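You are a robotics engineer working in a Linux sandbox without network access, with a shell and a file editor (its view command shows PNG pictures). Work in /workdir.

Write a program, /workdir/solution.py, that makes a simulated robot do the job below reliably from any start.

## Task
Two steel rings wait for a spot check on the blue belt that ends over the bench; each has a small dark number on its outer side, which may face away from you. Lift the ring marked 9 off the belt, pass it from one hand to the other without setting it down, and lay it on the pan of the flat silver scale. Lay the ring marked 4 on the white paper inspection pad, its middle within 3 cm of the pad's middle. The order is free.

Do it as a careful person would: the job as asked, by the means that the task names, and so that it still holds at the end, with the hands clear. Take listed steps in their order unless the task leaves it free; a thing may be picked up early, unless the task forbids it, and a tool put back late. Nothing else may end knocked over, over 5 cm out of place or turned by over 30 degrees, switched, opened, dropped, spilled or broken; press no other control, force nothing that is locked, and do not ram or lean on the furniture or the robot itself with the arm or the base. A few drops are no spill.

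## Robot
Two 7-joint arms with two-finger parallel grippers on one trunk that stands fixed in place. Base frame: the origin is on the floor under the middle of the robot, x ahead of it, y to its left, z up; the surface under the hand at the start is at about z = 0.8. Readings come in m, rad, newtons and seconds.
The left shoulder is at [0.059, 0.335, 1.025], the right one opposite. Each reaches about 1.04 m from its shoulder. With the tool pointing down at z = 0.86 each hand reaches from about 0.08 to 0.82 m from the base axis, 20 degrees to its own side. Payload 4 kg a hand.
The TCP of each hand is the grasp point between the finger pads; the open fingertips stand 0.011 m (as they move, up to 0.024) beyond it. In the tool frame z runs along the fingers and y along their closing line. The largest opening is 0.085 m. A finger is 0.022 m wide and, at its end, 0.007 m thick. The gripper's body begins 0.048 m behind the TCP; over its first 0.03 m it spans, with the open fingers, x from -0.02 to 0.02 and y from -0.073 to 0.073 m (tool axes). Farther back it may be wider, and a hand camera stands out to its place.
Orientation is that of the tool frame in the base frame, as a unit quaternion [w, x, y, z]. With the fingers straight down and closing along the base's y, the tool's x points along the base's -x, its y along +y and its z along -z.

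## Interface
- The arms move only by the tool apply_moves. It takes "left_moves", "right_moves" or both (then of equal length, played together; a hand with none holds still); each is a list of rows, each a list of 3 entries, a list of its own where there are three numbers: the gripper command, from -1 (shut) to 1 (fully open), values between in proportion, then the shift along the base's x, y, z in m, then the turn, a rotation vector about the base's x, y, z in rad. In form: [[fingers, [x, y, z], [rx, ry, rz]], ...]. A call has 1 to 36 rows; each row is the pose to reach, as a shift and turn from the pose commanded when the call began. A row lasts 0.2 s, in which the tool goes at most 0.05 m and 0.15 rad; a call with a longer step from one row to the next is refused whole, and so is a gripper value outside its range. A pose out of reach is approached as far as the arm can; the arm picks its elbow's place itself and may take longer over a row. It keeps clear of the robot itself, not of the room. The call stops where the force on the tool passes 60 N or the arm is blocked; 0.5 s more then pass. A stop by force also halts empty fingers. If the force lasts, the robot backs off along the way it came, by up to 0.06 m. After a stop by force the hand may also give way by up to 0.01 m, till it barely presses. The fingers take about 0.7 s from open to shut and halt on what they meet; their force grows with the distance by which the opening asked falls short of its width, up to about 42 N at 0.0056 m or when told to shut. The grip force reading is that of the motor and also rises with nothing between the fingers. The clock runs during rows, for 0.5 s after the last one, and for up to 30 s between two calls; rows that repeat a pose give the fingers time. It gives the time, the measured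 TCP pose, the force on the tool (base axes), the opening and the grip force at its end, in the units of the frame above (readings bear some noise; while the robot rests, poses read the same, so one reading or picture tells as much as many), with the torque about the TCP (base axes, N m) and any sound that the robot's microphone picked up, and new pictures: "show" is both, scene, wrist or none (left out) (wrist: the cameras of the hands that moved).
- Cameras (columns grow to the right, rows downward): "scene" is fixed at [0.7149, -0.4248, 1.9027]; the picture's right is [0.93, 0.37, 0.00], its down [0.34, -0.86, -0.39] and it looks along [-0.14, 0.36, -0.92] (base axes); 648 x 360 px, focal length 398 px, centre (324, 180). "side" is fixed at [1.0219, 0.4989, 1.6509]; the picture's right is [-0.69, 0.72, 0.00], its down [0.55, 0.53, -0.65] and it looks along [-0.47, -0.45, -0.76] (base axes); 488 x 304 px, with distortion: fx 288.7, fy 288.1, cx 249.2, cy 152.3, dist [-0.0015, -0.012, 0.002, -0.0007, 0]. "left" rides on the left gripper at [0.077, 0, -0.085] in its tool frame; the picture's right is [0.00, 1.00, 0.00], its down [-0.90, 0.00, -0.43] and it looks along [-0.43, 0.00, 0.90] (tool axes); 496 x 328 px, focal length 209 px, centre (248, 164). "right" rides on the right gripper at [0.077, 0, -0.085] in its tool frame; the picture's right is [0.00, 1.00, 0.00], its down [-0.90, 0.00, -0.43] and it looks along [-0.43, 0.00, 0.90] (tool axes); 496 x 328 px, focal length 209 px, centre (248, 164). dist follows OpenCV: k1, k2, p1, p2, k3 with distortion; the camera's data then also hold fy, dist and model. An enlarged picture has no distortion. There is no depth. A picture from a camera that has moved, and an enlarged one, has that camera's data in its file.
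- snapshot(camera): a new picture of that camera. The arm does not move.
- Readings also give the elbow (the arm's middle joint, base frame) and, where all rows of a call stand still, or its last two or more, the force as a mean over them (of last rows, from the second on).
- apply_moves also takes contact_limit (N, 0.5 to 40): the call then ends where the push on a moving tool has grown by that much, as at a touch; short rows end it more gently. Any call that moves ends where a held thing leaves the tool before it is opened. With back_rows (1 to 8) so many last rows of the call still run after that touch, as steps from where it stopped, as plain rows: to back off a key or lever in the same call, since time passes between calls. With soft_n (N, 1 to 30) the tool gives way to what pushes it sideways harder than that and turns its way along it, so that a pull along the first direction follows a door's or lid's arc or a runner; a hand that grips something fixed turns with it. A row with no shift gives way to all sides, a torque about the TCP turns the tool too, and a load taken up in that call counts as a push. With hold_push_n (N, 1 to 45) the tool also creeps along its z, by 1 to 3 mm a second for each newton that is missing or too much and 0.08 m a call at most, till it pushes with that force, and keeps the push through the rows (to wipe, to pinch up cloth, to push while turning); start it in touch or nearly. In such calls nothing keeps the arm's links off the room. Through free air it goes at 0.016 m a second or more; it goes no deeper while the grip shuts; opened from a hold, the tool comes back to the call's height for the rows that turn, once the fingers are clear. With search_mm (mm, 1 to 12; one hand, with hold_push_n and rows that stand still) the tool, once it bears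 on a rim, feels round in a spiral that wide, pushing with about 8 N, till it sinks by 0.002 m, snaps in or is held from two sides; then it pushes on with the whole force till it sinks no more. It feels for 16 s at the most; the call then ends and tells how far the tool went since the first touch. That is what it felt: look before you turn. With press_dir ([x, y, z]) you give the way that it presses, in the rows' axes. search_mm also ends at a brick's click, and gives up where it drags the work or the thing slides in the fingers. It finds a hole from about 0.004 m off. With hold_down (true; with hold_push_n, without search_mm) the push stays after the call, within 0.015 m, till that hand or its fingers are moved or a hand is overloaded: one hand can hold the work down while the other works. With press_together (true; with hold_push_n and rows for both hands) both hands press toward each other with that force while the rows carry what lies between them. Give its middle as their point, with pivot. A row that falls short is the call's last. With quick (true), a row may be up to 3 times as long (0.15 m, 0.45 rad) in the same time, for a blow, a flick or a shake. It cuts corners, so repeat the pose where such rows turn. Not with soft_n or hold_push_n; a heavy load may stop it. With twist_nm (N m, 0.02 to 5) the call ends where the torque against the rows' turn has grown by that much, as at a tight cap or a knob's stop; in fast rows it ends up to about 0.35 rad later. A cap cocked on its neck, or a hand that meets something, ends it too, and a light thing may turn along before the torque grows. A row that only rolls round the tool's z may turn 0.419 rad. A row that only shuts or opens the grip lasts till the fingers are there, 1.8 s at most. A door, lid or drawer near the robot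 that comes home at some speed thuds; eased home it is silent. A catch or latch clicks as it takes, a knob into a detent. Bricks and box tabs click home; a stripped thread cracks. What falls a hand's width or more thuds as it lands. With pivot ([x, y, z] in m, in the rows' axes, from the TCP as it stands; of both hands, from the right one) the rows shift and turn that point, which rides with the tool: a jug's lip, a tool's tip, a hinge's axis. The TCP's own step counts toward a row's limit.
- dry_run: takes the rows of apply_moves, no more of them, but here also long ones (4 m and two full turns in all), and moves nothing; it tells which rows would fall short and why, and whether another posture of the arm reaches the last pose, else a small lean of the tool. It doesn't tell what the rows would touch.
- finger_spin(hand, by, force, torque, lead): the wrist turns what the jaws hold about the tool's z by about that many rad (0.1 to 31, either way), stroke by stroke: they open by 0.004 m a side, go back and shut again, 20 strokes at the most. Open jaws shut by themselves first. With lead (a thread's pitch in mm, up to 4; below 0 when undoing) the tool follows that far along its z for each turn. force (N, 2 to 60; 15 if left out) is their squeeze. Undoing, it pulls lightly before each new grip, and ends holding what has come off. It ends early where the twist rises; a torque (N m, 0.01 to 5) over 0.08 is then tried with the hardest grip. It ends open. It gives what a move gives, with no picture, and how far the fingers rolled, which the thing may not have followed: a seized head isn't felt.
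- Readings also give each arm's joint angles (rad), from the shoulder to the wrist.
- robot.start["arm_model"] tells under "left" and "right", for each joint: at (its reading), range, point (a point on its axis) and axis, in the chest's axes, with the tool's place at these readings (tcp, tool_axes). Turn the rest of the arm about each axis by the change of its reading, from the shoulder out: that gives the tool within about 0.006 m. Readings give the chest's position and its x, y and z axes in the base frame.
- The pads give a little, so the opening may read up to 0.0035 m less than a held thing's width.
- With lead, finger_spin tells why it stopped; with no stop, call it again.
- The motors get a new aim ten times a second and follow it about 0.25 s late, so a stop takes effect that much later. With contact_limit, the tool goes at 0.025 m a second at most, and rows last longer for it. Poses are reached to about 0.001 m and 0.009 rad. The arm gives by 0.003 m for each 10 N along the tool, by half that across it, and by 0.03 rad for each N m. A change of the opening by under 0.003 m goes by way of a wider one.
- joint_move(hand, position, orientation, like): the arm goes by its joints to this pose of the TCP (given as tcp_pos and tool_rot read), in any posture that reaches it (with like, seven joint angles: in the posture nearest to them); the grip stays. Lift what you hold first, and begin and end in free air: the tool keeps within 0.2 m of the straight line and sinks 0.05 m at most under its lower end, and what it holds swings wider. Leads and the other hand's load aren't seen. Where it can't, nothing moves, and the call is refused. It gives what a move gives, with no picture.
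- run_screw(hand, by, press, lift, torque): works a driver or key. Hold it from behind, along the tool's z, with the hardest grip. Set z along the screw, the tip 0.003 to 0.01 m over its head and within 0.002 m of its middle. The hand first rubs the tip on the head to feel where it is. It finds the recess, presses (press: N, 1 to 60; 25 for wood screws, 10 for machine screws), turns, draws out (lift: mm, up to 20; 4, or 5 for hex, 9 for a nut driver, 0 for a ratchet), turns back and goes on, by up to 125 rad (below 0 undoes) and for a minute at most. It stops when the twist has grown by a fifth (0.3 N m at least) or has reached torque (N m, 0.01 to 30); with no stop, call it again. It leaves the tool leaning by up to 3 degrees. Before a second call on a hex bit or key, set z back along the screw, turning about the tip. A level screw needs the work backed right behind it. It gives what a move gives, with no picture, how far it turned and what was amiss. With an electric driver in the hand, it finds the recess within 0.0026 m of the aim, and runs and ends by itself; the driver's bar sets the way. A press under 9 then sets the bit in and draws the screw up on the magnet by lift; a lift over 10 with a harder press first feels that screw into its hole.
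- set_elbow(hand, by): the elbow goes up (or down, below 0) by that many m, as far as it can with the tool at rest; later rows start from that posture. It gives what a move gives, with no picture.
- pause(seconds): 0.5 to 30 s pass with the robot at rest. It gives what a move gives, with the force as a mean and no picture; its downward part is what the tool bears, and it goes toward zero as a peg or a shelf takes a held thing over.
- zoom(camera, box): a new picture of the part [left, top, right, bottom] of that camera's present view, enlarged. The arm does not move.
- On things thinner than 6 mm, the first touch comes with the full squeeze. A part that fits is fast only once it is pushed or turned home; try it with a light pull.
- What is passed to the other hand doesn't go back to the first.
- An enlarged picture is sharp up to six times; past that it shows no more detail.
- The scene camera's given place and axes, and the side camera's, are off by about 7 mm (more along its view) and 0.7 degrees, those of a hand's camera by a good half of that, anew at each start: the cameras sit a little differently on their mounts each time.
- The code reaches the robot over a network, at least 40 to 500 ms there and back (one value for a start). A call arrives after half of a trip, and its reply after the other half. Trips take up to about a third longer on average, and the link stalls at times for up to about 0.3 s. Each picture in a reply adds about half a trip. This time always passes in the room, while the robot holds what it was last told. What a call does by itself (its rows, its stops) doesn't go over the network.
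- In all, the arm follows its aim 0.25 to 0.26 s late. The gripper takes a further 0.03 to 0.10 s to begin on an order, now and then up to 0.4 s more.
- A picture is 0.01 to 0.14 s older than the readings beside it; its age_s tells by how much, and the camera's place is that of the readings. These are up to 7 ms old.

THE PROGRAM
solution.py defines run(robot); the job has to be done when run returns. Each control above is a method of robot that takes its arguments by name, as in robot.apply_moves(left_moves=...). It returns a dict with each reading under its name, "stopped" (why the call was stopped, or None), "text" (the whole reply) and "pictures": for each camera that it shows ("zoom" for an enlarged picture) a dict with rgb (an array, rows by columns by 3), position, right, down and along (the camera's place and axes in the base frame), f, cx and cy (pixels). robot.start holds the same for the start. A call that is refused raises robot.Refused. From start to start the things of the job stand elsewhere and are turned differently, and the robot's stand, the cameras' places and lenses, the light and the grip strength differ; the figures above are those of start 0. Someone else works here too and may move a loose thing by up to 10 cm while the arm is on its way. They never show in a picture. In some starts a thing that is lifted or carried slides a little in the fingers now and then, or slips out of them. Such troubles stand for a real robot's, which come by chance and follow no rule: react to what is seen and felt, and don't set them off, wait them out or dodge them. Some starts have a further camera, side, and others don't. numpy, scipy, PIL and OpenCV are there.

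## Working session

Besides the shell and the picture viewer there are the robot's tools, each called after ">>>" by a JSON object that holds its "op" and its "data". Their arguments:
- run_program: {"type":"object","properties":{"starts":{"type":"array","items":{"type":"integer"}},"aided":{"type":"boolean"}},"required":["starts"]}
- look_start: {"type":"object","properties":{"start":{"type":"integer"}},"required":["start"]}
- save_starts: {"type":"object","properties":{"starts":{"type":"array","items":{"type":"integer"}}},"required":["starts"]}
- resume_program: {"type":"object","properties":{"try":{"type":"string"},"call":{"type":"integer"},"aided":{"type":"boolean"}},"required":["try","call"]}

Start 0 reads:
time: 0.0
left_tcp_pos: [0.4104, 0.2072, 1.1239]
left_tool_rot: [0.0, 0.0, 1.0, 0.0]
left_force: [-0.1, 0.6, -0.8]
left_moment: [0.0, 0.01, 0.0]
left_width: 0.0852
left_grasp_force: 0.0
left_joint angles: [-0.255, 0.197, -0.737, 1.443, 0.131, 1.552, 2.669]
left_elbow: [0.1362, 0.353, 1.437]
right_tcp_pos: [0.3591, -0.1121, 1.1793]
right_tool_rot: [0.0, 0.0, 1.0, 0.0]
right_force: [0.5, 0.2, -0.2]
right_moment: [0.01, -0.01, 0.01]
right_width: 0.0853
right_grasp_force: 0.0
right_joint angles: [0.614, 0.141, -0.016, 1.278, 0.002, 1.723, 2.513]
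right_elbow: [0.1094, -0.3006, 1.4417]
chest position: [-0.0, -0.0, 1.0248]
chest axes: [[1.0, -0.0002, 0.0], [0.0002, 1.0, 0.0], [0.0, 0.0, 1.0]]
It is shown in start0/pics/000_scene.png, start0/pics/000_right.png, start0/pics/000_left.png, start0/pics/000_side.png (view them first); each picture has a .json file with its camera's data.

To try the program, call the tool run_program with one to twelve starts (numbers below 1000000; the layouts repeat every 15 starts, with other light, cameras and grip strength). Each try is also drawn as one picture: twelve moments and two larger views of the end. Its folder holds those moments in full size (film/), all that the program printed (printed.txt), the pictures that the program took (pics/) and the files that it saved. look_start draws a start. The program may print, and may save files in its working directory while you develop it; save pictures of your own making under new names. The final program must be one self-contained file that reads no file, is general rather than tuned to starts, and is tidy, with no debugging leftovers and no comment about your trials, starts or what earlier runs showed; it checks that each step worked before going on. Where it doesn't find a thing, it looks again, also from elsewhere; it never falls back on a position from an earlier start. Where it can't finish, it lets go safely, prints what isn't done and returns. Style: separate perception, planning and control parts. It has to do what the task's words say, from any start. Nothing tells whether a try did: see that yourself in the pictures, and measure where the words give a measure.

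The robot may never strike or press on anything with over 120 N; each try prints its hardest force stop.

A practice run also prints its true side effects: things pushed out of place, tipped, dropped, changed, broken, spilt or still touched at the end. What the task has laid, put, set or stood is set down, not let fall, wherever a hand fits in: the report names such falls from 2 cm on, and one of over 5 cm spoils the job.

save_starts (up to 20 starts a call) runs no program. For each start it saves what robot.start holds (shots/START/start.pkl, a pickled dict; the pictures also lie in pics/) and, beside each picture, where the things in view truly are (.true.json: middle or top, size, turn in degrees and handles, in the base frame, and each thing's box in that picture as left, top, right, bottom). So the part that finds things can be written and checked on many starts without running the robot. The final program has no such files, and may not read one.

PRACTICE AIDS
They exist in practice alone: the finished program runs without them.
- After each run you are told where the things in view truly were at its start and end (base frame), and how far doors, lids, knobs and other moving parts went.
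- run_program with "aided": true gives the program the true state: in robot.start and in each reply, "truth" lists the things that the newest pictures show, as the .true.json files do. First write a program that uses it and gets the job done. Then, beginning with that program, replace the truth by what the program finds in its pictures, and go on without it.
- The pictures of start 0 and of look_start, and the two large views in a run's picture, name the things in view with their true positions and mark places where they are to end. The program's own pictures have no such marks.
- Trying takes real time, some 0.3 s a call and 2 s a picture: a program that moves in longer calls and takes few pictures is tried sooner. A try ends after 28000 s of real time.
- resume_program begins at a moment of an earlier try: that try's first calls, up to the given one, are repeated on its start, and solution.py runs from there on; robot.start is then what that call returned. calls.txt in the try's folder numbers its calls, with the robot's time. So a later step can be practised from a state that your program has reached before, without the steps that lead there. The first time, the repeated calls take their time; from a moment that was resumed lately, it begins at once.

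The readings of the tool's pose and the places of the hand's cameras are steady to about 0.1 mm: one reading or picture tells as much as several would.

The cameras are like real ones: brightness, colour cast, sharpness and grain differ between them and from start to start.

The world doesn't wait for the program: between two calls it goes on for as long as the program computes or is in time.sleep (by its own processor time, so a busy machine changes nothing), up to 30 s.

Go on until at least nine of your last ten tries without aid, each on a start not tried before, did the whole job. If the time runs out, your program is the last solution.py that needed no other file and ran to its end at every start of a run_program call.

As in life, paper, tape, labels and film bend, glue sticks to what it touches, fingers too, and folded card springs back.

```bash
cd /workdir; ls -laR . | head -50; for f in start0/pics/*.json; do echo $f; cat $f; echo; done; nproc; free -g; python3 -c "import sys, numpy, scipy, cv2, PIL; print(sys.version, numpy.__version__, scipy.__version__, cv2.__version__, PIL.__version__)"; pip list 2>/dev/null
```

```text
.:
total 16
drwxr-xr-x  4 agent agent 4096 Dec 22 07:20 .
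drwxr-xr-x 22 root  root  4096 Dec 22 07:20 ..
drwxr-xr-x  2 agent agent 4096 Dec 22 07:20 pics
drwxr-xr-x  3 agent agent 4096 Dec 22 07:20 start0

./pics:
total 8
drwxr-xr-x 2 agent agent 4096 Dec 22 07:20 .
drwxr-xr-x 4 agent agent 4096 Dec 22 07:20 ..

./start0:
total 12
drwxr-xr-x 3 agent agent 4096 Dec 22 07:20 .
drwxr-xr-x 4 agent agent 4096 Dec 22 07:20 ..
drwxr-xr-x 2 agent agent 4096 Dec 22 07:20 pics

./start0/pics:
total 1004
drwxr-xr-x 2 agent agent   4096 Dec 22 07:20 .
drwxr-xr-x 3 agent agent   4096 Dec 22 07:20 ..
-rw-r--r-- 1 agent agent    193 Jan  1  1970 000_left.json
-rw-r--r-- 1 agent agent 201902 Jan  1  1970 000_left.png
-rw-r--r-- 1 agent agent    196 Jan  1  1970 000_right.json
-rw-r--r-- 1 agent agent 208511 Jan  1  1970 000_right.png
-rw-r--r-- 1 agent agent    198 Jan  1  1970 000_scene.json
-rw-r--r-- 1 agent agent 349368 Jan  1  1970 000_scene.png
-rw-r--r-- 1 agent agent    275 Jan  1  1970 000_side.json
-rw-r--r-- 1 agent agent 234476 Jan  1  1970 000_side.png
start0/pics/000_left.json
{"position": [0.3338, 0.2063, 1.2084], "right": [0.0001, 1.0, 0.0004], "down": [0.903, -0.0003, 0.4297], "along": [0.4297, 0.0003, -0.903], "f": 208.7, "cx": 248.0, "cy": 164.0, "age_s": 0.021}
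start0/pics/000_right.json
{"position": [0.2822, -0.1114, 1.2635], "right": [0.0003, 1.0, 0.0006], "down": [0.9031, -0.0005, 0.4296], "along": [0.4296, 0.0004, -0.9031], "f": 208.7, "cx": 248.0, "cy": 164.0, "age_s": 0.029}
start0/pics/000_scene.json
{"position": [0.7149, -0.4248, 1.9027], "right": [0.9297, 0.3682, 0.0], "down": [0.3395, -0.8573, -0.3869], "along": [-0.1425, 0.3597, -0.9221], "f": 398.3, "cx": 324.0, "cy": 180.0, "age_s": 0.038}
start0/pics/000_side.json
{"position": [1.0219, 0.4989, 1.6509], "right": [-0.6938, 0.7201, 0.0], "down": [0.547, 0.5271, -0.6503], "along": [-0.4683, -0.4512, -0.7596], "f": 288.7, "cx": 249.2, "cy": 152.3, "fy": 288.1, "dist": [-0.0015, -0.012, 0.002, -0.0007, 0], "model": "radial", "age_s": 0.029}
2
               total        used        free      shared  buff/cache   available
Mem:               3           0           3           0           0           3
Swap:              0           0           0
3.13.15 (main, Aug  5 2026, 12:25:43) [GCC 15.3.0] 2.3.5 1.16.1 4.12.0 12.3.0
```

View /workdir/start0/pics/000_scene.png

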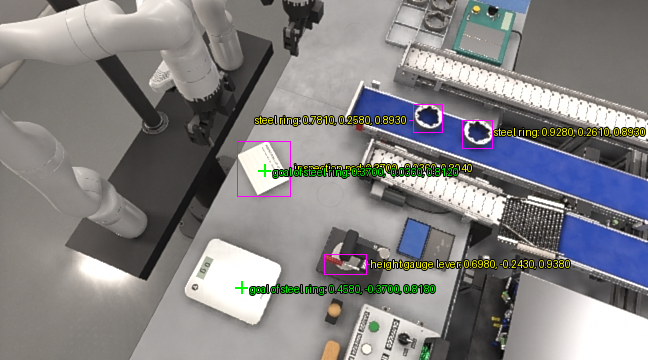

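View /workdir/start0/pics/000_side.png

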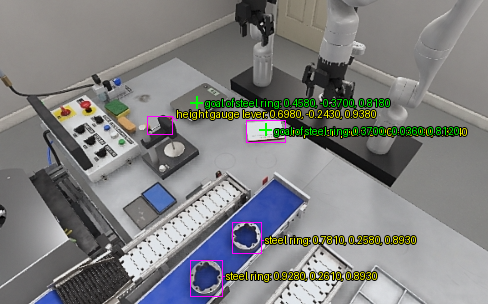

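View /workdir/start0/pics/000_left.png

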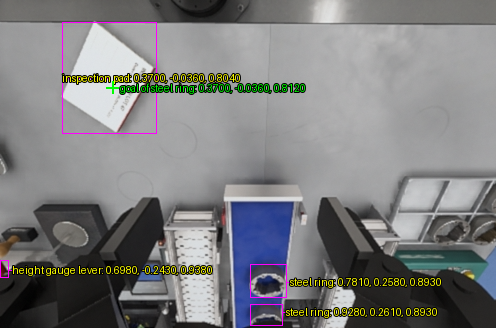

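View /workdir/start0/pics/000_right.png

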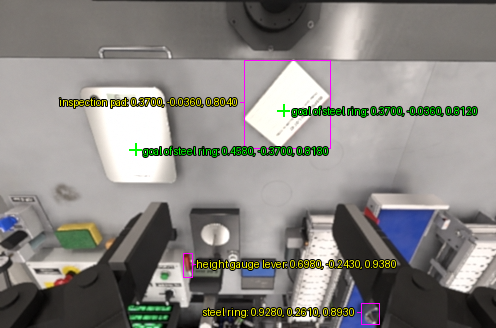

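>>> {"op": "save_starts", "data": {"starts": [0,1,2,3,4,5,6,7,8,9,10,11,12,13,14,15,16,17,18,19]}}

```text
shots/0: start.pkl, pics/000_scene.true.json, pics/000_right.true.json, pics/000_left.true.json, pics/000_side.true.json
shots/1: start.pkl, pics/000_scene.true.json, pics/000_right.true.json, pics/000_left.true.json, pics/000_side.true.json
shots/2: start.pkl, pics/000_scene.true.json, pics/000_right.true.json, pics/000_left.true.json, pics/000_side.true.json
shots/3: start.pkl, pics/000_scene.true.json, pics/000_right.true.json, pics/000_left.true.json, pics/000_side.true.json
shots/4: start.pkl, pics/000_scene.true.json, pics/000_right.true.json, pics/000_left.true.json, pics/000_side.true.json
shots/5: start.pkl, pics/000_scene.true.json, pics/000_right.true.json, pics/000_left.true.json, pics/000_side.true.json
shots/6: start.pkl, pics/000_scene.true.json, pics/000_right.true.json, pics/000_left.true.json, pics/000_side.true.json
shots/7: start.pkl, pics/000_scene.true.json, pics/000_right.true.json, pics/000_left.true.json, pics/000_side.true.json
shots/8: start.pkl, pics/000_scene.true.json, pics/000_right.true.json, pics/000_left.true.json, pics/000_side.true.json
shots/9: start.pkl, pics/000_scene.true.json, pics/000_right.true.json, pics/000_left.true.json, pics/000_side.true.json
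shots/10: start.pkl, pics/000_scene.true.json, pics/000_right.true.json, pics/000_left.true.json, pics/000_side.true.json
shots/11: start.pkl, pics/000_scene.true.json, pics/000_right.true.json, pics/000_left.true.json, pics/000_side.true.json
shots/12: start.pkl, pics/000_scene.true.json, pics/000_right.true.json, pics/000_left.true.json, pics/000_side.true.json
shots/13: start.pkl, pics/000_scene.true.json, pics/000_right.true.json, pics/000_left.true.json, pics/000_side.true.json
shots/14: start.pkl, pics/000_scene.true.json, pics/000_right.true.json, pics/000_left.true.json, pics/000_side.true.json
shots/15: start.pkl, pics/000_scene.true.json, pics/000_right.true.json, pics/000_left.true.json, pics/000_side.true.json
shots/16: start.pkl, pics/000_scene.true.json, pics/000_right.true.json, pics/000_left.true.json, pics/000_side.true.json
shots/17: start.pkl, pics/000_scene.true.json, pics/000_right.true.json, pics/000_left.true.json, pics/000_side.true.json
shots/18: start.pkl, pics/000_scene.true.json, pics/000_right.true.json, pics/000_left.true.json, pics/000_side.true.json
shots/19: start.pkl, pics/000_scene.true.json, pics/000_right.true.json, pics/000_left.true.json, pics/000_side.true.json
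```

```bash
cd /workdir; ls shots/0 shots/0/pics; cat shots/0/pics/000_scene.true.json; echo; python3 -c "
import pickle
s=pickle.load(open('shots/0/start.pkl','rb'))
for k,v in s.items():
    if k=='pictures':
        for c,p in v.items():
            print(c,{kk:(vv if kk!='rgb' else vv.shape) for kk,vv in p.items()})
    else: print(k,repr(v))
"
```

```text
shots/0:
pics
start.pkl

shots/0/pics:
000_left.json
000_left.png
000_left.true.json
000_right.json
000_right.png
000_right.true.json
000_scene.json
000_scene.png
000_scene.true.json
000_side.json
000_side.png
000_side.true.json
{"time_s": 0.0, "things": [{"name": "steel ring", "centre": [0.928, 0.261, 0.893], "size": [0.08, 0.08, 0.026], "yaw": -81.0, "tilt": 0, "foot_top_z": [0.88, 0.906], "box": [462, 120, 492, 148]}, {"name": "bench scale pan", "top": [0.458, -0.37, 0.818], "size": [0.146, 0.14], "yaw": -90.0}, {"name": "steel ring", "centre": [0.781, 0.258, 0.893], "size": [0.08, 0.08, 0.026], "yaw": 109.0, "tilt": 0, "foot_top_z": [0.88, 0.906], "box": [413, 104, 442, 132]}, {"name": "inspection pad", "centre": [0.37, -0.036, 0.804], "size": [0.148, 0.105, 0.009], "yaw": -40.0, "tilt": 0, "foot_top_z": [0.8, 0.809], "box": [237, 141, 290, 196]}, {"name": "height gauge lever", "centre": [0.698, -0.243, 0.938], "handles": [[0.675, -0.244, 0.938]], "moves": "turns", "axis": [0.0, 1.0, 0.0], "pivot": [0.75, -0.242, 0.938], "now": -0.0, "shut_open": [0.0, 60.0], "box": [324, 254, 366, 274]}]}
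stopped None
text 'time: 0.0\nleft_tcp_pos: [0.4104, 0.2072, 1.1239]\nleft_tool_rot: [0.0, 0.0, 1.0, 0.0]\nleft_force: [-0.1, 0.6, -0.8]\nleft_moment: [0.0, 0.01, 0.0]\nleft_width: 0.0852\nleft_grasp_force: 0.0\nleft_joint angles: [-0.255, 0.197, -0.737, 1.443, 0.131, 1.552, 2.669]\nleft_elbow: [0.1362, 0.353, 1.437]\nright_tcp_pos: [0.3591, -0.1121, 1.1793]\nright_tool_rot: [0.0, 0.0, 1.0, 0.0]\nright_force: [0.5, 0.2, -0.2]\nright_moment: [0.01, -0.01, 0.01]\nright_width: 0.0853\nright_grasp_force: 0.0\nright_joint angles: [0.614, 0.141, -0.016, 1.278, 0.002, 1.723, 2.513]\nright_elbow: [0.1094, -0.3006, 1.4417]\nchest position: [-0.0, -0.0, 1.0248]\nchest axes: [[1.0, -0.0002, 0.0], [0.0002, 1.0, 0.0], [0.0, 0.0, 1.0]]'
time 0.0
left_tcp_pos [0.4104, 0.2072, 1.1239]
left_tool_rot [0.0, 0.0, 1.0, 0.0]
left_force [-0.1, 0.6, -0.8]
left_moment [0.0, 0.01, 0.0]
left_width 0.0852
left_grasp_force 0.0
left_joint angles [-0.255, 0.197, -0.737, 1.443, 0.131, 1.552, 2.669]
left_elbow [0.1362, 0.353, 1.437]
right_tcp_pos [0.3591, -0.1121, 1.1793]
right_tool_rot [0.0, 0.0, 1.0, 0.0]
right_force [0.5, 0.2, -0.2]
right_moment [0.01, -0.01, 0.01]
right_width 0.0853
right_grasp_force 0.0
right_joint angles [0.614, 0.141, -0.016, 1.278, 0.002, 1.723, 2.513]
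right_elbow [0.1094, -0.3006, 1.4417]
chest position [-0.0, -0.0, 1.0248]
chest axes [[1.0, -0.0002, 0.0], [0.0002, 1.0, 0.0], [0.0, 0.0, 1.0]]
scene {'position': array([ 0.7149, -0.4248,  1.9027]), 'right': array([0.9297, 0.3682, 0.    ]), 'down': array([ 0.3395, -0.8573, -0.3869]), 'along': array([-0.1425,  0.3597, -0.9221]), 'f': 398.3, 'cx': 324.0, 'cy': 180.0, 'age_s': 0.038, 'rgb': (360, 648, 3)}
right {'position': array([ 0.2822, -0.1114,  1.2635]), 'right': array([3.e-04, 1.e+00, 6.e-04]), 'down': array([ 9.031e-01, -5.000e-04,  4.296e-01]), 'along': array([ 4.296e-01,  4.000e-04, -9.031e-01]), 'f': 208.7, 'cx': 248.0, 'cy': 164.0, 'age_s': 0.029, 'rgb': (328, 496, 3)}
left {'position': array([0.3338, 0.2063, 1.2084]), 'right': array([1.e-04, 1.e+00, 4.e-04]), 'down': array([ 9.030e-01, -3.000e-04,  4.297e-01]), 'along': array([ 4.297e-01,  3.000e-04, -9.030e-01]), 'f': 208.7, 'cx': 248.0, 'cy': 164.0, 'age_s': 0.021, 'rgb': (328, 496, 3)}
side {'position': array([1.0219, 0.4989, 1.6509]), 'right': array([-0.6938,  0.7201,  0.    ]), 'down': array([ 0.547 ,  0.5271, -0.6503]), 'along': array([-0.4683, -0.4512, -0.7596]), 'f': 288.7, 'cx': 249.2, 'cy': 152.3, 'fy': 288.1, 'dist': array([-0.0015, -0.012 ,  0.002 , -0.0007,  0.    ]), 'model': 'radial', 'age_s': 0.029, 'rgb': (304, 488, 3)}
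arm_model {'left': {'at': [-0.25569, 0.19652, -0.73583, 1.44374, 0.13125, 1.55142, 2.66861], 'range': [[-3.05433, 3.05433], [-2.19911, 2.19911], [-3.05433, 3.05433], [0.03491, 2.53073], [-3.05433, 3.05433], [-2.04204, 2.04204], [-3.05433, 3.05433]], 'point': [[0.06, 0.33, -0.1284], [0.0586, 0.3352, 0.0], [0.0968, 0.3518, 0.2063], [0.1337, 0.3565, 0.4135], [0.3163, 0.2559, 0.4103], [0.4105, 0.2075, 0.4083], [0.4104, 0.2073, 0.2408]], 'axis': [[0.0, 0.0, -1.0], [-0.2529, 0.9675, 0.0], [0.1889, 0.0494, 0.9808], [0.4495, 0.8836, -0.1311], [0.89, -0.4556, -0.0192], [0.4557, 0.8902, -0.0002], [0.0, -0.0002, -1.0]], 'slides': [False, False, False, False, False, False, False], 'tcp': [0.4104, 0.2073, 0.0988], 'tool_axes': [[-1.0, 0.0001, 0.0], [0.0001, 1.0, -0.0002], [0.0, -0.0002, -1.0]]}, 'right': {'at': [0.61366, 0.14207, -0.01536, 1.27741, 0.00209, 1.72194, 2.51275], 'range': [[-3.05433, 3.05433], [-2.19911, 2.19911], [-3.05433, 3.05433], [0.03491, 2.53073], [-3.05433, 3.05433], [-2.04204, 2.04204], [-3.05433, 3.05433]], 'point': [[0.06, -0.33, -0.1284], [0.0631, -0.3344, 0.0], [0.0911, -0.3224, 0.2083], [0.1117, -0.3001, 0.4165], [0.2747, -0.1738, 0.448], [0.3593, -0.1121, 0.4639], [0.3592, -0.1119, 0.2965]], 'axis': [[0.0, 0.0, 1.0], [-0.5759, 0.8175, 0.0], [-0.1158, -0.0816, -0.9899], [-0.5883, 0.8086, 0.0022], [-0.7996, -0.5813, -0.1507], [-0.588, 0.8088, 0.0001], [0.0, -0.0001, 1.0]], 'slides': [False, False, False, False, False, False, False], 'tcp': [0.3592, -0.1119, 0.1544], 'tool_axes': [[-1.0, 0.0002, 0.0], [0.0002, 1.0, 0.0001], [0.0, 0.0001, -1.0]]}}
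```

```bash
cd /workdir; cat > /tmp/summ.py <<'E'
import pickle, json, glob, numpy as np, cv2
np.set_printoptions(precision=3,suppress=True,linewidth=200)
for i in range(20):
    s=pickle.load(open(f'shots/{i}/start.pkl','rb'))
    th={}
    for f in glob.glob(f'shots/{i}/pics/*.true.json'):
        for t in json.load(open(f))['things']:
            key=(t['name'],tuple(t.get('centre',t.get('top'))))
            th[key]=t
    print('==',i,list(s['pictures']), 'L',s['left_tcp_pos'],'R',s['right_tcp_pos'], 'scene',s['pictures']['scene']['position'],s['pictures']['scene']['f'],s['pictures']['scene']['rgb'].shape, s['pictures']['left']['f'], s['pictures']['left']['rgb'].shape, s['chest position'])
    for k in sorted(th):
        t=th[k]; print('   ',k, t.get('size'), t.get('yaw'), t.get('foot_top_z'))
E
python3 /tmp/summ.py
python3 - <<'E'
import pickle, numpy as np, cv2
for g in range(3):
    ims=[]
    for i in range(g*6,g*6+6):
        s=pickle.load(open(f'/workdir/shots/{i}/start.pkl','rb'))
        im=cv2.resize(s['pictures']['scene']['rgb'],(648,360))[:,:,::-1].copy()
        cv2.putText(im,str(i),(5,25),0,1,(0,0,255),2)
        ims.append(im)
    cv2.imwrite(f'/tmp/m{g}.png',np.vstack([np.hstack(ims[k:k+2]) for k in (0,2,4)]))
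E
```

```text
== 0 ['scene', 'right', 'left', 'side'] L [0.4104, 0.2072, 1.1239] R [0.3591, -0.1121, 1.1793] scene [ 0.715 -0.425  1.903] 398.3 (360, 648, 3) 208.7 (328, 496, 3) [-0.0, -0.0, 1.0248]
    ('bench scale pan', (0.458, -0.37, 0.818)) [0.146, 0.14] -90.0 None
    ('height gauge lever', (0.698, -0.243, 0.938)) None None None
    ('inspection pad', (0.37, -0.036, 0.804)) [0.148, 0.105, 0.009] -40.0 [0.8, 0.809]
    ('steel ring', (0.781, 0.258, 0.893)) [0.08, 0.08, 0.026] 109.0 [0.88, 0.906]
    ('steel ring', (0.928, 0.261, 0.893)) [0.08, 0.08, 0.026] -81.0 [0.88, 0.906]
== 1 ['scene', 'right', 'left', 'side'] L [0.4062, 0.2153, 1.1674] R [0.3628, -0.1, 1.1756] scene [0.775 0.054 1.889] 344.8 (360, 648, 3) 208.7 (328, 496, 3) [-0.0, 0.0, 1.0249]
    ('bench scale', (0.39, -0.32, 0.809)) [0.17, 0.22, 0.018] -90.0 [0.8, 0.818]
    ('bench scale pan', (0.408, -0.32, 0.818)) [0.146, 0.14] -90.0 None
    ('gauge platen', (0.65, -0.15, 0.838)) None None None
    ('height gauge lever', (0.648, -0.193, 0.938)) None None None
    ('inspection pad', (0.493, -0.103, 0.804)) [0.148, 0.105, 0.009] 103.0 [0.8, 0.809]
    ('steel ring', (0.686, 0.303, 0.893)) [0.08, 0.08, 0.026] 140.0 [0.88, 0.906]
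    ('steel ring', (0.824, 0.277, 0.893)) [0.08, 0.08, 0.026] 160.0 [0.88, 0.906]
== 2 ['scene', 'right', 'left', 'side'] L [0.4097, 0.2088, 1.0923] R [0.4466, -0.1086, 1.1171] scene [ 0.727 -0.071  2.294] 494.5 (360, 648, 3) 208.7 (328, 496, 3) [-0.0001, -0.0001, 1.0246]
    ('bench scale', (0.39, -0.32, 0.809)) [0.17, 0.22, 0.018] -90.0 [0.8, 0.818]
    ('bench scale pan', (0.408, -0.32, 0.818)) [0.146, 0.14] -90.0 None
    ('bench scale tare button', (0.304, -0.375, 0.819)) None None None
    ('gauge platen', (0.65, -0.15, 0.838)) None None None
    ('height gauge', (0.67, -0.15, 0.905)) [0.13, 0.17, 0.21] -90.0 [0.8, 1.01]
    ('height gauge lever', (0.648, -0.193, 0.938)) None None None
    ('height gauge zero button', (0.735, -0.105, 0.839)) None None None
    ('inspection pad', (0.494, 0.093, 0.804)) [0.148, 0.105, 0.009] -21.0 [0.8, 0.809]
    ('rubber stamp', (0.67, -0.295, 0.839)) [0.062, 0.032, 0.078] -90.0 [0.8, 0.878]
    ('steel ring', (0.677, 0.304, 0.893)) [0.08, 0.08, 0.026] 60.0 [0.88, 0.906]
    ('steel ring', (0.881, 0.269, 0.893)) [0.08, 0.08, 0.026] -174.0 [0.88, 0.906]
== 3 ['scene', 'right', 'left', 'side'] L [0.3903, 0.2431, 1.1734] R [0.4332, -0.1542, 1.0949] scene [0.74 0.12 1.89] 353.3 (360, 648, 3) 208.7 (328, 496, 3) [-0.0001, -0.0001, 1.0249]
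    ('bench scale', (0.39, -0.32, 0.809)) [0.17, 0.22, 0.018] -90.0 [0.8, 0.818]
    ('bench scale pan', (0.408, -0.32, 0.818)) [0.146, 0.14] -90.0 None
    ('bench scale tare button', (0.304, -0.375, 0.819)) None None None
    ('gauge platen', (0.65, -0.15, 0.838)) None None None
    ('gauge start button', (0.775, -0.295, 0.864)) None None None
    ('height gauge', (0.67, -0.15, 0.905)) [0.13, 0.17, 0.21] -90.0 [0.8, 1.01]
    ('height gauge lever', (0.648, -0.193, 0.938)) None None None
    ('height gauge zero button', (0.735, -0.105, 0.839)) None None None
    ('inspection pad', (0.493, 0.014, 0.804)) [0.148, 0.105, 0.009] -74.0 [0.8, 0.809]
    ('rubber stamp', (0.67, -0.295, 0.839)) [0.062, 0.032, 0.078] -90.0 [0.8, 0.878]
    ('steel ring', (0.608, 0.289, 0.893)) [0.08, 0.08, 0.026] -14.0 [0.88, 0.906]
    ('steel ring', (0.834, 0.277, 0.893)) [0.08, 0.08, 0.026] 87.0 [0.88, 0.906]
    ('tool drawer', (0.403, -0.33, 0.687)) None None None
== 4 ['scene', 'right', 'left', 'side'] L [0.3839, 0.2532, 1.1471] R [0.4475, -0.1047, 1.1296] scene [ 0.732 -0.079  1.978] 469.5 (360, 648, 3) 208.7 (328, 496, 3) [-0.0, -0.0001, 1.0248]
    ('bench scale', (0.39, -0.32, 0.809)) [0.17, 0.22, 0.018] -90.0 [0.8, 0.818]
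    ('bench scale pan', (0.408, -0.32, 0.818)) [0.146, 0.14] -90.0 None
    ('bench scale tare button', (0.304, -0.375, 0.819)) None None None
    ('gauge platen', (0.65, -0.15, 0.838)) None None None
    ('height gauge', (0.67, -0.15, 0.905)) [0.13, 0.17, 0.21] -90.0 [0.8, 1.01]
    ('height gauge lever', (0.648, -0.193, 0.938)) None None None
    ('height gauge zero button', (0.735, -0.105, 0.839)) None None None
    ('inspection pad', (0.454, 0.034, 0.804)) [0.148, 0.105, 0.009] 167.0 [0.8, 0.809]
    ('rubber stamp', (0.67, -0.295, 0.839)) [0.062, 0.032, 0.078] -90.0 [0.8, 0.878]
    ('steel ring', (0.574, 0.306, 0.893)) [0.08, 0.08, 0.026] -135.0 [0.88, 0.906]
    ('steel ring', (0.959, 0.276, 0.893)) [0.08, 0.08, 0.026] 24.0 [0.88, 0.906]
== 5 ['scene', 'right', 'left', 'side'] L [0.2909, 0.5914, 1.1328] R [0.447, -0.1073, 1.1214] scene [0.759 0.088 2.022] 361.2 (360, 648, 3) 208.7 (328, 496, 3) [-0.0002, 0.0, 1.0247]
    ('bench scale', (0.39, -0.32, 0.809)) [0.17, 0.22, 0.018] -90.0 [0.8, 0.818]
    ('bench scale pan', (0.408, -0.32, 0.818)) [0.146, 0.14] -90.0 None
    ('bench scale tare button', (0.304, -0.375, 0.819)) None None None
    ('gauge platen', (0.65, -0.15, 0.838)) None None None
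    ('height gauge', (0.67, -0.15, 0.905)) [0.13, 0.17, 0.21] -90.0 [0.8, 1.01]
    ('height gauge lever', (0.648, -0.193, 0.938)) None None None
    ('height gauge zero button', (0.735, -0.105, 0.839)) None None None
    ('inspection pad', (0.379, -0.035, 0.804)) [0.148, 0.105, 0.009] -178.0 [0.8, 0.809]
    ('rubber stamp', (0.67, -0.295, 0.839)) [0.062, 0.032, 0.078] -90.0 [0.8, 0.878]
    ('steel ring', (0.813, 0.263, 0.893)) [0.08, 0.08, 0.026] -92.0 [0.88, 0.906]
    ('steel ring', (0.927, 0.31, 0.893)) [0.08, 0.08, 0.026] -47.0 [0.88, 0.906]
== 6 ['scene', 'right', 'left', 'side'] L [0.4654, 0.2809, 1.1028] R [0.3715, -0.0592, 1.1277] scene [ 0.733 -0.007  1.954] 463.6 (360, 648, 3) 208.7 (328, 496, 3) [-0.0, -0.0, 1.0247]
    ('bench scale', (0.44, -0.27, 0.809)) [0.17, 0.22, 0.018] -90.0 [0.8, 0.818]
    ('bench scale pan', (0.458, -0.27, 0.818)) [0.146, 0.14] -90.0 None
    ('bench scale tare button', (0.354, -0.325, 0.819)) None None None
    ('gauge platen', (0.7, -0.1, 0.838)) None None None
    ('height gauge', (0.72, -0.1, 0.905)) [0.13, 0.17, 0.21] -90.0 [0.8, 1.01]
    ('height gauge lever', (0.698, -0.143, 0.938)) None None None
    ('inspection pad', (0.508, 0.033, 0.804)) [0.148, 0.105, 0.009] -18.0 [0.8, 0.809]
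    ('steel ring', (0.721, 0.336, 0.893)) [0.08, 0.08, 0.026] -70.0 [0.88, 0.906]
    ('steel ring', (0.939, 0.355, 0.893)) [0.08, 0.08, 0.026] -171.0 [0.88, 0.906]
== 7 ['scene', 'right', 'left', 'side'] L [0.3626, 0.2827, 1.1797] R [0.4554, -0.0626, 1.1113] scene [ 0.604 -0.169  1.952] 407.2 (360, 648, 3) 208.7 (328, 496, 3) [0.0002, 0.0001, 1.0248]
    ('bench scale', (0.39, -0.27, 0.809)) [0.17, 0.22, 0.018] -90.0 [0.8, 0.818]
    ('bench scale pan', (0.408, -0.27, 0.818)) [0.146, 0.14] -90.0 None
    ('bench scale tare button', (0.304, -0.325, 0.819)) None None None
    ('gauge platen', (0.65, -0.1, 0.838)) None None None
    ('gauge start button', (0.775, -0.245, 0.864)) None None None
    ('height gauge', (0.67, -0.1, 0.905)) [0.13, 0.17, 0.21] -90.0 [0.8, 1.01]
    ('height gauge lever', (0.648, -0.143, 0.938)) None None None
    ('height gauge zero button', (0.735, -0.055, 0.839)) None None None
    ('inspection pad', (0.468, 0.114, 0.804)) [0.148, 0.105, 0.009] -147.0 [0.8, 0.809]
    ('rubber stamp', (0.67, -0.245, 0.839)) [0.062, 0.032, 0.078] -90.0 [0.8, 0.878]
    ('steel ring', (0.614, 0.358, 0.893)) [0.08, 0.08, 0.026] 1.0 [0.88, 0.906]
    ('steel ring', (0.89, 0.327, 0.893)) [0.08, 0.08, 0.026] -27.0 [0.88, 0.906]
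== 8 ['scene', 'right', 'left', 'side'] L [0.4409, 0.3179, 1.0832] R [0.4433, -0.1219, 1.0934] scene [ 0.706 -0.054  1.926] 474.1 (360, 648, 3) 208.7 (328, 496, 3) [-0.0001, 0.0001, 1.0249]
    ('bench scale', (0.44, -0.32, 0.809)) [0.17, 0.22, 0.018] -90.0 [0.8, 0.818]
    ('bench scale pan', (0.458, -0.32, 0.818)) [0.146, 0.14] -90.0 None
    ('bench scale tare button', (0.354, -0.375, 0.819)) None None None
    ('gauge platen', (0.7, -0.15, 0.838)) None None None
    ('height gauge', (0.72, -0.15, 0.905)) [0.13, 0.17, 0.21] -90.0 [0.8, 1.01]
    ('height gauge lever', (0.698, -0.193, 0.938)) None None None
    ('height gauge zero button', (0.785, -0.105, 0.839)) None None None
    ('inspection pad', (0.426, 0.101, 0.804)) [0.148, 0.105, 0.009] 85.0 [0.8, 0.809]
    ('rubber stamp', (0.72, -0.295, 0.839)) [0.062, 0.032, 0.078] -90.0 [0.8, 0.878]
    ('steel ring', (0.721, 0.265, 0.893)) [0.08, 0.08, 0.026] 2.0 [0.88, 0.906]
    ('steel ring', (0.872, 0.298, 0.893)) [0.08, 0.08, 0.026] 113.0 [0.88, 0.906]
== 9 ['scene', 'right', 'left', 'side'] L [0.4094, 0.2094, 1.1608] R [0.4519, -0.085, 1.0621] scene [0.121 0.249 2.257] 494.5 (360, 648, 3) 208.7 (328, 496, 3) [-0.0, -0.0, 1.0248]
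    ('bench scale', (0.39, -0.27, 0.809)) [0.17, 0.22, 0.018] -90.0 [0.8, 0.818]
    ('bench scale pan', (0.408, -0.27, 0.818)) [0.146, 0.14] -90.0 None
    ('bench scale tare button', (0.304, -0.325, 0.819)) None None None
    ('gauge platen', (0.65, -0.1, 0.838)) None None None
    ('gauge start button', (0.775, -0.245, 0.864)) None None None
    ('height gauge', (0.67, -0.1, 0.905)) [0.13, 0.17, 0.21] -90.0 [0.8, 1.01]
    ('height gauge lever', (0.648, -0.143, 0.938)) None None None
    ('height gauge zero button', (0.735, -0.055, 0.839)) None None None
    ('inspection pad', (0.366, -0.018, 0.804)) [0.148, 0.105, 0.009] 34.0 [0.8, 0.809]
    ('mastering button', (0.775, -0.3, 0.864)) None None None
    ('nail brush', (0.7, -0.36, 0.817)) [0.095, 0.036, 0.034] -88.0 [0.8, 0.834]
    ('rubber stamp', (0.67, -0.245, 0.839)) [0.062, 0.032, 0.078] -90.0 [0.8, 0.878]
    ('steel ring', (0.846, 0.338, 0.893)) [0.08, 0.08, 0.026] -99.0 [0.88, 0.906]
    ('steel ring', (1.018, 0.356, 0.893)) [0.08, 0.08, 0.026] -127.0 [0.88, 0.906]
    ('tool drawer', (0.403, -0.28, 0.687)) None None None
== 10 ['scene', 'right', 'left', 'side'] L [0.3977, 0.2308, 1.1356] R [0.4424, -0.1255, 1.1079] scene [ 0.614 -0.271  1.895] 396.2 (360, 648, 3) 208.7 (328, 496, 3) [-0.0, 0.0, 1.0247]
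    ('bench scale', (0.39, -0.32, 0.809)) [0.17, 0.22, 0.018] -90.0 [0.8, 0.818]
    ('bench scale pan', (0.408, -0.32, 0.818)) [0.146, 0.14] -90.0 None
    ('bench scale tare button', (0.304, -0.375, 0.819)) None None None
    ('gauge platen', (0.65, -0.15, 0.838)) None None None
    ('gauge start button', (0.775, -0.295, 0.864)) None None None
    ('height gauge', (0.67, -0.15, 0.905)) [0.13, 0.17, 0.21] -90.0 [0.8, 1.01]
    ('height gauge lever', (0.648, -0.193, 0.938)) None None None
    ('height gauge zero button', (0.735, -0.105, 0.839)) None None None
    ('inspection pad', (0.506, 0.045, 0.804)) [0.148, 0.105, 0.009] 25.0 [0.8, 0.809]
    ('rubber stamp', (0.67, -0.295, 0.839)) [0.062, 0.032, 0.078] -90.0 [0.8, 0.878]
    ('steel ring', (0.655, 0.291, 0.893)) [0.08, 0.08, 0.026] -43.0 [0.88, 0.906]
    ('steel ring', (0.815, 0.298, 0.893)) [0.08, 0.08, 0.026] 152.0 [0.88, 0.906]
== 11 ['scene', 'right', 'left', 'side'] L [0.2921, 0.59, 1.1545] R [0.3636, -0.0957, 1.1514] scene [0.738 0.252 1.981] 312.4 (360, 648, 3) 208.7 (328, 496, 3) [-0.0001, -0.0, 1.0245]
    ('bench scale', (0.39, -0.32, 0.809)) [0.17, 0.22, 0.018] -90.0 [0.8, 0.818]
    ('bench scale pan', (0.408, -0.32, 0.818)) [0.146, 0.14] -90.0 None
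    ('bench scale tare button', (0.304, -0.375, 0.819)) None None None
    ('gauge platen', (0.65, -0.15, 0.838)) None None None
    ('height gauge', (0.67, -0.15, 0.905)) [0.13, 0.17, 0.21] -90.0 [0.8, 1.01]
    ('height gauge lever', (0.648, -0.193, 0.938)) None None None
    ('inspection pad', (0.495, -0.063, 0.804)) [0.148, 0.105, 0.009] -78.0 [0.8, 0.809]
    ('steel ring', (0.557, 0.291, 0.893)) [0.08, 0.08, 0.026] -155.0 [0.88, 0.906]
    ('steel ring', (0.828, 0.277, 0.893)) [0.08, 0.08, 0.026] -116.0 [0.88, 0.906]
== 12 ['scene', 'right', 'left', 'side'] L [0.4006, 0.226, 1.1077] R [0.3653, -0.0897, 1.1607] scene [0.859 0.007 1.958] 341.9 (360, 648, 3) 208.7 (328, 496, 3) [-0.0001, -0.0, 1.025]
    ('bench scale', (0.39, -0.32, 0.809)) [0.17, 0.22, 0.018] -90.0 [0.8, 0.818]
    ('bench scale pan', (0.408, -0.32, 0.818)) [0.146, 0.14] -90.0 None
    ('bench scale tare button', (0.304, -0.375, 0.819)) None None None
    ('gauge platen', (0.65, -0.15, 0.838)) None None None
    ('height gauge', (0.67, -0.15, 0.905)) [0.13, 0.17, 0.21] -90.0 [0.8, 1.01]
    ('height gauge lever', (0.648, -0.193, 0.938)) None None None
    ('inspection pad', (0.5, -0.087, 0.804)) [0.148, 0.105, 0.009] 106.0 [0.8, 0.809]
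    ('steel ring', (0.702, 0.315, 0.893)) [0.08, 0.08, 0.026] -105.0 [0.88, 0.906]
    ('steel ring', (0.985, 0.273, 0.893)) [0.08, 0.08, 0.026] -158.0 [0.88, 0.906]
== 13 ['scene', 'right', 'left', 'side'] L [0.3891, 0.2453, 1.1622] R [0.3726, -0.0541, 1.1617] scene [ 0.465 -0.026  1.984] 301.8 (360, 648, 3) 208.7 (328, 496, 3) [-0.0001, 0.0, 1.0247]
    ('bench scale', (0.39, -0.27, 0.809)) [0.17, 0.22, 0.018] -90.0 [0.8, 0.818]
    ('bench scale pan', (0.408, -0.27, 0.818)) [0.146, 0.14] -90.0 None
    ('bench scale tare button', (0.304, -0.325, 0.819)) None None None
    ('gauge platen', (0.65, -0.1, 0.838)) None None None
    ('height gauge', (0.67, -0.1, 0.905)) [0.13, 0.17, 0.21] -90.0 [0.8, 1.01]
    ('height gauge lever', (0.648, -0.143, 0.938)) None None None
    ('inspection pad', (0.452, 0.226, 0.804)) [0.148, 0.105, 0.009] -107.0 [0.8, 0.809]
    ('steel ring', (0.763, 0.334, 0.893)) [0.08, 0.08, 0.026] -162.0 [0.88, 0.906]
    ('steel ring', (0.951, 0.326, 0.893)) [0.08, 0.08, 0.026] -77.0 [0.88, 0.906]
== 14 ['scene', 'right', 'left', 'side'] L [0.4104, 0.2074, 1.1359] R [0.3473, -0.1448, 1.1671] scene [ 0.768 -0.049  1.922] 367.7 (360, 648, 3) 208.7 (328, 496, 3) [0.0001, -0.0001, 1.0248]
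    ('bench scale', (0.39, -0.37, 0.809)) [0.17, 0.22, 0.018] -90.0 [0.8, 0.818]
    ('bench scale pan', (0.408, -0.37, 0.818)) [0.146, 0.14] -90.0 None
    ('bench scale tare button', (0.304, -0.425, 0.819)) None None None
    ('height gauge lever', (0.648, -0.243, 0.938)) None None None
    ('inspection pad', (0.366, 0.033, 0.804)) [0.148, 0.105, 0.009] -127.0 [0.8, 0.809]
    ('steel ring', (0.566, 0.26, 0.893)) [0.08, 0.08, 0.026] -66.0 [0.88, 0.906]
    ('steel ring', (0.866, 0.252, 0.893)) [0.08, 0.08, 0.026] -118.0 [0.88, 0.906]
== 15 ['scene', 'right', 'left', 'side'] L [0.4112, 0.2058, 1.1255] R [0.4331, -0.1536, 1.1442] scene [ 0.649 -0.164  1.976] 429.8 (360, 648, 3) 208.7 (328, 496, 3) [0.0, 0.0, 1.025]
    ('bench scale', (0.44, -0.37, 0.809)) [0.17, 0.22, 0.018] -90.0 [0.8, 0.818]
    ('bench scale pan', (0.458, -0.37, 0.818)) [0.146, 0.14] -90.0 None
    ('bench scale tare button', (0.354, -0.425, 0.819)) None None None
    ('gauge platen', (0.7, -0.2, 0.838)) None None None
    ('height gauge', (0.72, -0.2, 0.905)) [0.13, 0.17, 0.21] -90.0 [0.8, 1.01]
    ('height gauge lever', (0.698, -0.243, 0.938)) None None None
    ('inspection pad', (0.37, -0.036, 0.804)) [0.148, 0.105, 0.009] -40.0 [0.8, 0.809]
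    ('steel ring', (0.781, 0.258, 0.893)) [0.08, 0.08, 0.026] 109.0 [0.88, 0.906]
    ('steel ring', (0.928, 0.261, 0.893)) [0.08, 0.08, 0.026] -81.0 [0.88, 0.906]
== 16 ['scene', 'right', 'left', 'side'] L [0.3962, 0.2342, 1.1167] R [0.4192, -0.1897, 1.101] scene [0.687 0.188 1.89 ] 276.8 (360, 648, 3) 208.7 (328, 496, 3) [0.0, 0.0002, 1.0248]
    ('bench scale', (0.39, -0.32, 0.809)) [0.17, 0.22, 0.018] -90.0 [0.8, 0.818]
    ('bench scale pan', (0.408, -0.32, 0.818)) [0.146, 0.14] -90.0 None
    ('bench scale tare button', (0.304, -0.375, 0.819)) None None None
    ('gauge platen', (0.65, -0.15, 0.838)) None None None
    ('gauge start button', (0.775, -0.295, 0.864)) None None None
    ('height gauge', (0.67, -0.15, 0.905)) [0.13, 0.17, 0.21] -90.0 [0.8, 1.01]
    ('height gauge lever', (0.648, -0.193, 0.938)) None None None
    ('height gauge zero button', (0.735, -0.105, 0.839)) None None None
    ('inspection pad', (0.493, -0.103, 0.804)) [0.148, 0.105, 0.009] 103.0 [0.8, 0.809]
    ('rubber stamp', (0.67, -0.295, 0.839)) [0.062, 0.032, 0.078] -90.0 [0.8, 0.878]
    ('steel ring', (0.686, 0.303, 0.893)) [0.08, 0.08, 0.026] 140.0 [0.88, 0.906]
    ('steel ring', (0.824, 0.277, 0.893)) [0.08, 0.08, 0.026] 160.0 [0.88, 0.906]
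== 17 ['scene', 'right', 'left', 'side'] L [0.399, 0.2283, 1.1738] R [0.3545, -0.1252, 1.1786] scene [0.747 0.061 1.933] 311.6 (360, 648, 3) 208.7 (328, 496, 3) [-0.0001, 0.0001, 1.0246]
    ('bench scale', (0.39, -0.32, 0.809)) [0.17, 0.22, 0.018] -90.0 [0.8, 0.818]
    ('bench scale pan', (0.408, -0.32, 0.818)) [0.146, 0.14] -90.0 None
    ('bench scale tare button', (0.304, -0.375, 0.819)) None None None
    ('height gauge lever', (0.648, -0.193, 0.938)) None None None
    ('inspection pad', (0.494, 0.093, 0.804)) [0.148, 0.105, 0.009] -21.0 [0.8, 0.809]
    ('steel ring', (0.677, 0.304, 0.893)) [0.08, 0.08, 0.026] 60.0 [0.88, 0.906]
    ('steel ring', (0.881, 0.269, 0.893)) [0.08, 0.08, 0.026] -174.0 [0.88, 0.906]
== 18 ['scene', 'right', 'left', 'side'] L [0.3853, 0.251, 1.171] R [0.4495, -0.0959, 1.0914] scene [ 0.555 -0.135  1.922] 408.1 (360, 648, 3) 208.7 (328, 496, 3) [-0.0001, 0.0001, 1.0248]
    ('bench scale', (0.39, -0.32, 0.809)) [0.17, 0.22, 0.018] -90.0 [0.8, 0.818]
    ('bench scale pan', (0.408, -0.32, 0.818)) [0.146, 0.14] -90.0 None
    ('bench scale tare button', (0.304, -0.375, 0.819)) None None None
    ('gauge platen', (0.65, -0.15, 0.838)) None None None
    ('gauge start button', (0.775, -0.295, 0.864)) None None None
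    ('height gauge', (0.67, -0.15, 0.905)) [0.13, 0.17, 0.21] -90.0 [0.8, 1.01]
    ('height gauge lever', (0.648, -0.193, 0.938)) None None None
    ('height gauge zero button', (0.735, -0.105, 0.839)) None None None
    ('inspection pad', (0.493, 0.014, 0.804)) [0.148, 0.105, 0.009] -74.0 [0.8, 0.809]
    ('rubber stamp', (0.67, -0.295, 0.839)) [0.062, 0.032, 0.078] -90.0 [0.8, 0.878]
    ('steel ring', (0.608, 0.289, 0.893)) [0.08, 0.08, 0.026] -14.0 [0.88, 0.906]
    ('steel ring', (0.834, 0.277, 0.893)) [0.08, 0.08, 0.026] 87.0 [0.88, 0.906]
== 19 ['scene', 'right', 'left', 'side'] L [0.377, 0.2632, 1.126] R [0.3693, -0.0722, 1.1441] scene [0.658 0.218 1.96 ] 342.2 (360, 648, 3) 208.7 (328, 496, 3) [-0.0001, -0.0001, 1.0249]
    ('bench scale', (0.39, -0.32, 0.809)) [0.17, 0.22, 0.018] -90.0 [0.8, 0.818]
    ('bench scale pan', (0.408, -0.32, 0.818)) [0.146, 0.14] -90.0 None
    ('bench scale tare button', (0.304, -0.375, 0.819)) None None None
    ('gauge platen', (0.65, -0.15, 0.838)) None None None
    ('height gauge', (0.67, -0.15, 0.905)) [0.13, 0.17, 0.21] -90.0 [0.8, 1.01]
    ('height gauge lever', (0.648, -0.193, 0.938)) None None None
    ('inspection pad', (0.454, 0.034, 0.804)) [0.148, 0.105, 0.009] 167.0 [0.8, 0.809]
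    ('steel ring', (0.574, 0.306, 0.893)) [0.08, 0.08, 0.026] -135.0 [0.88, 0.906]
    ('steel ring', (0.959, 0.276, 0.893)) [0.08, 0.08, 0.026] 24.0 [0.88, 0.906]
```

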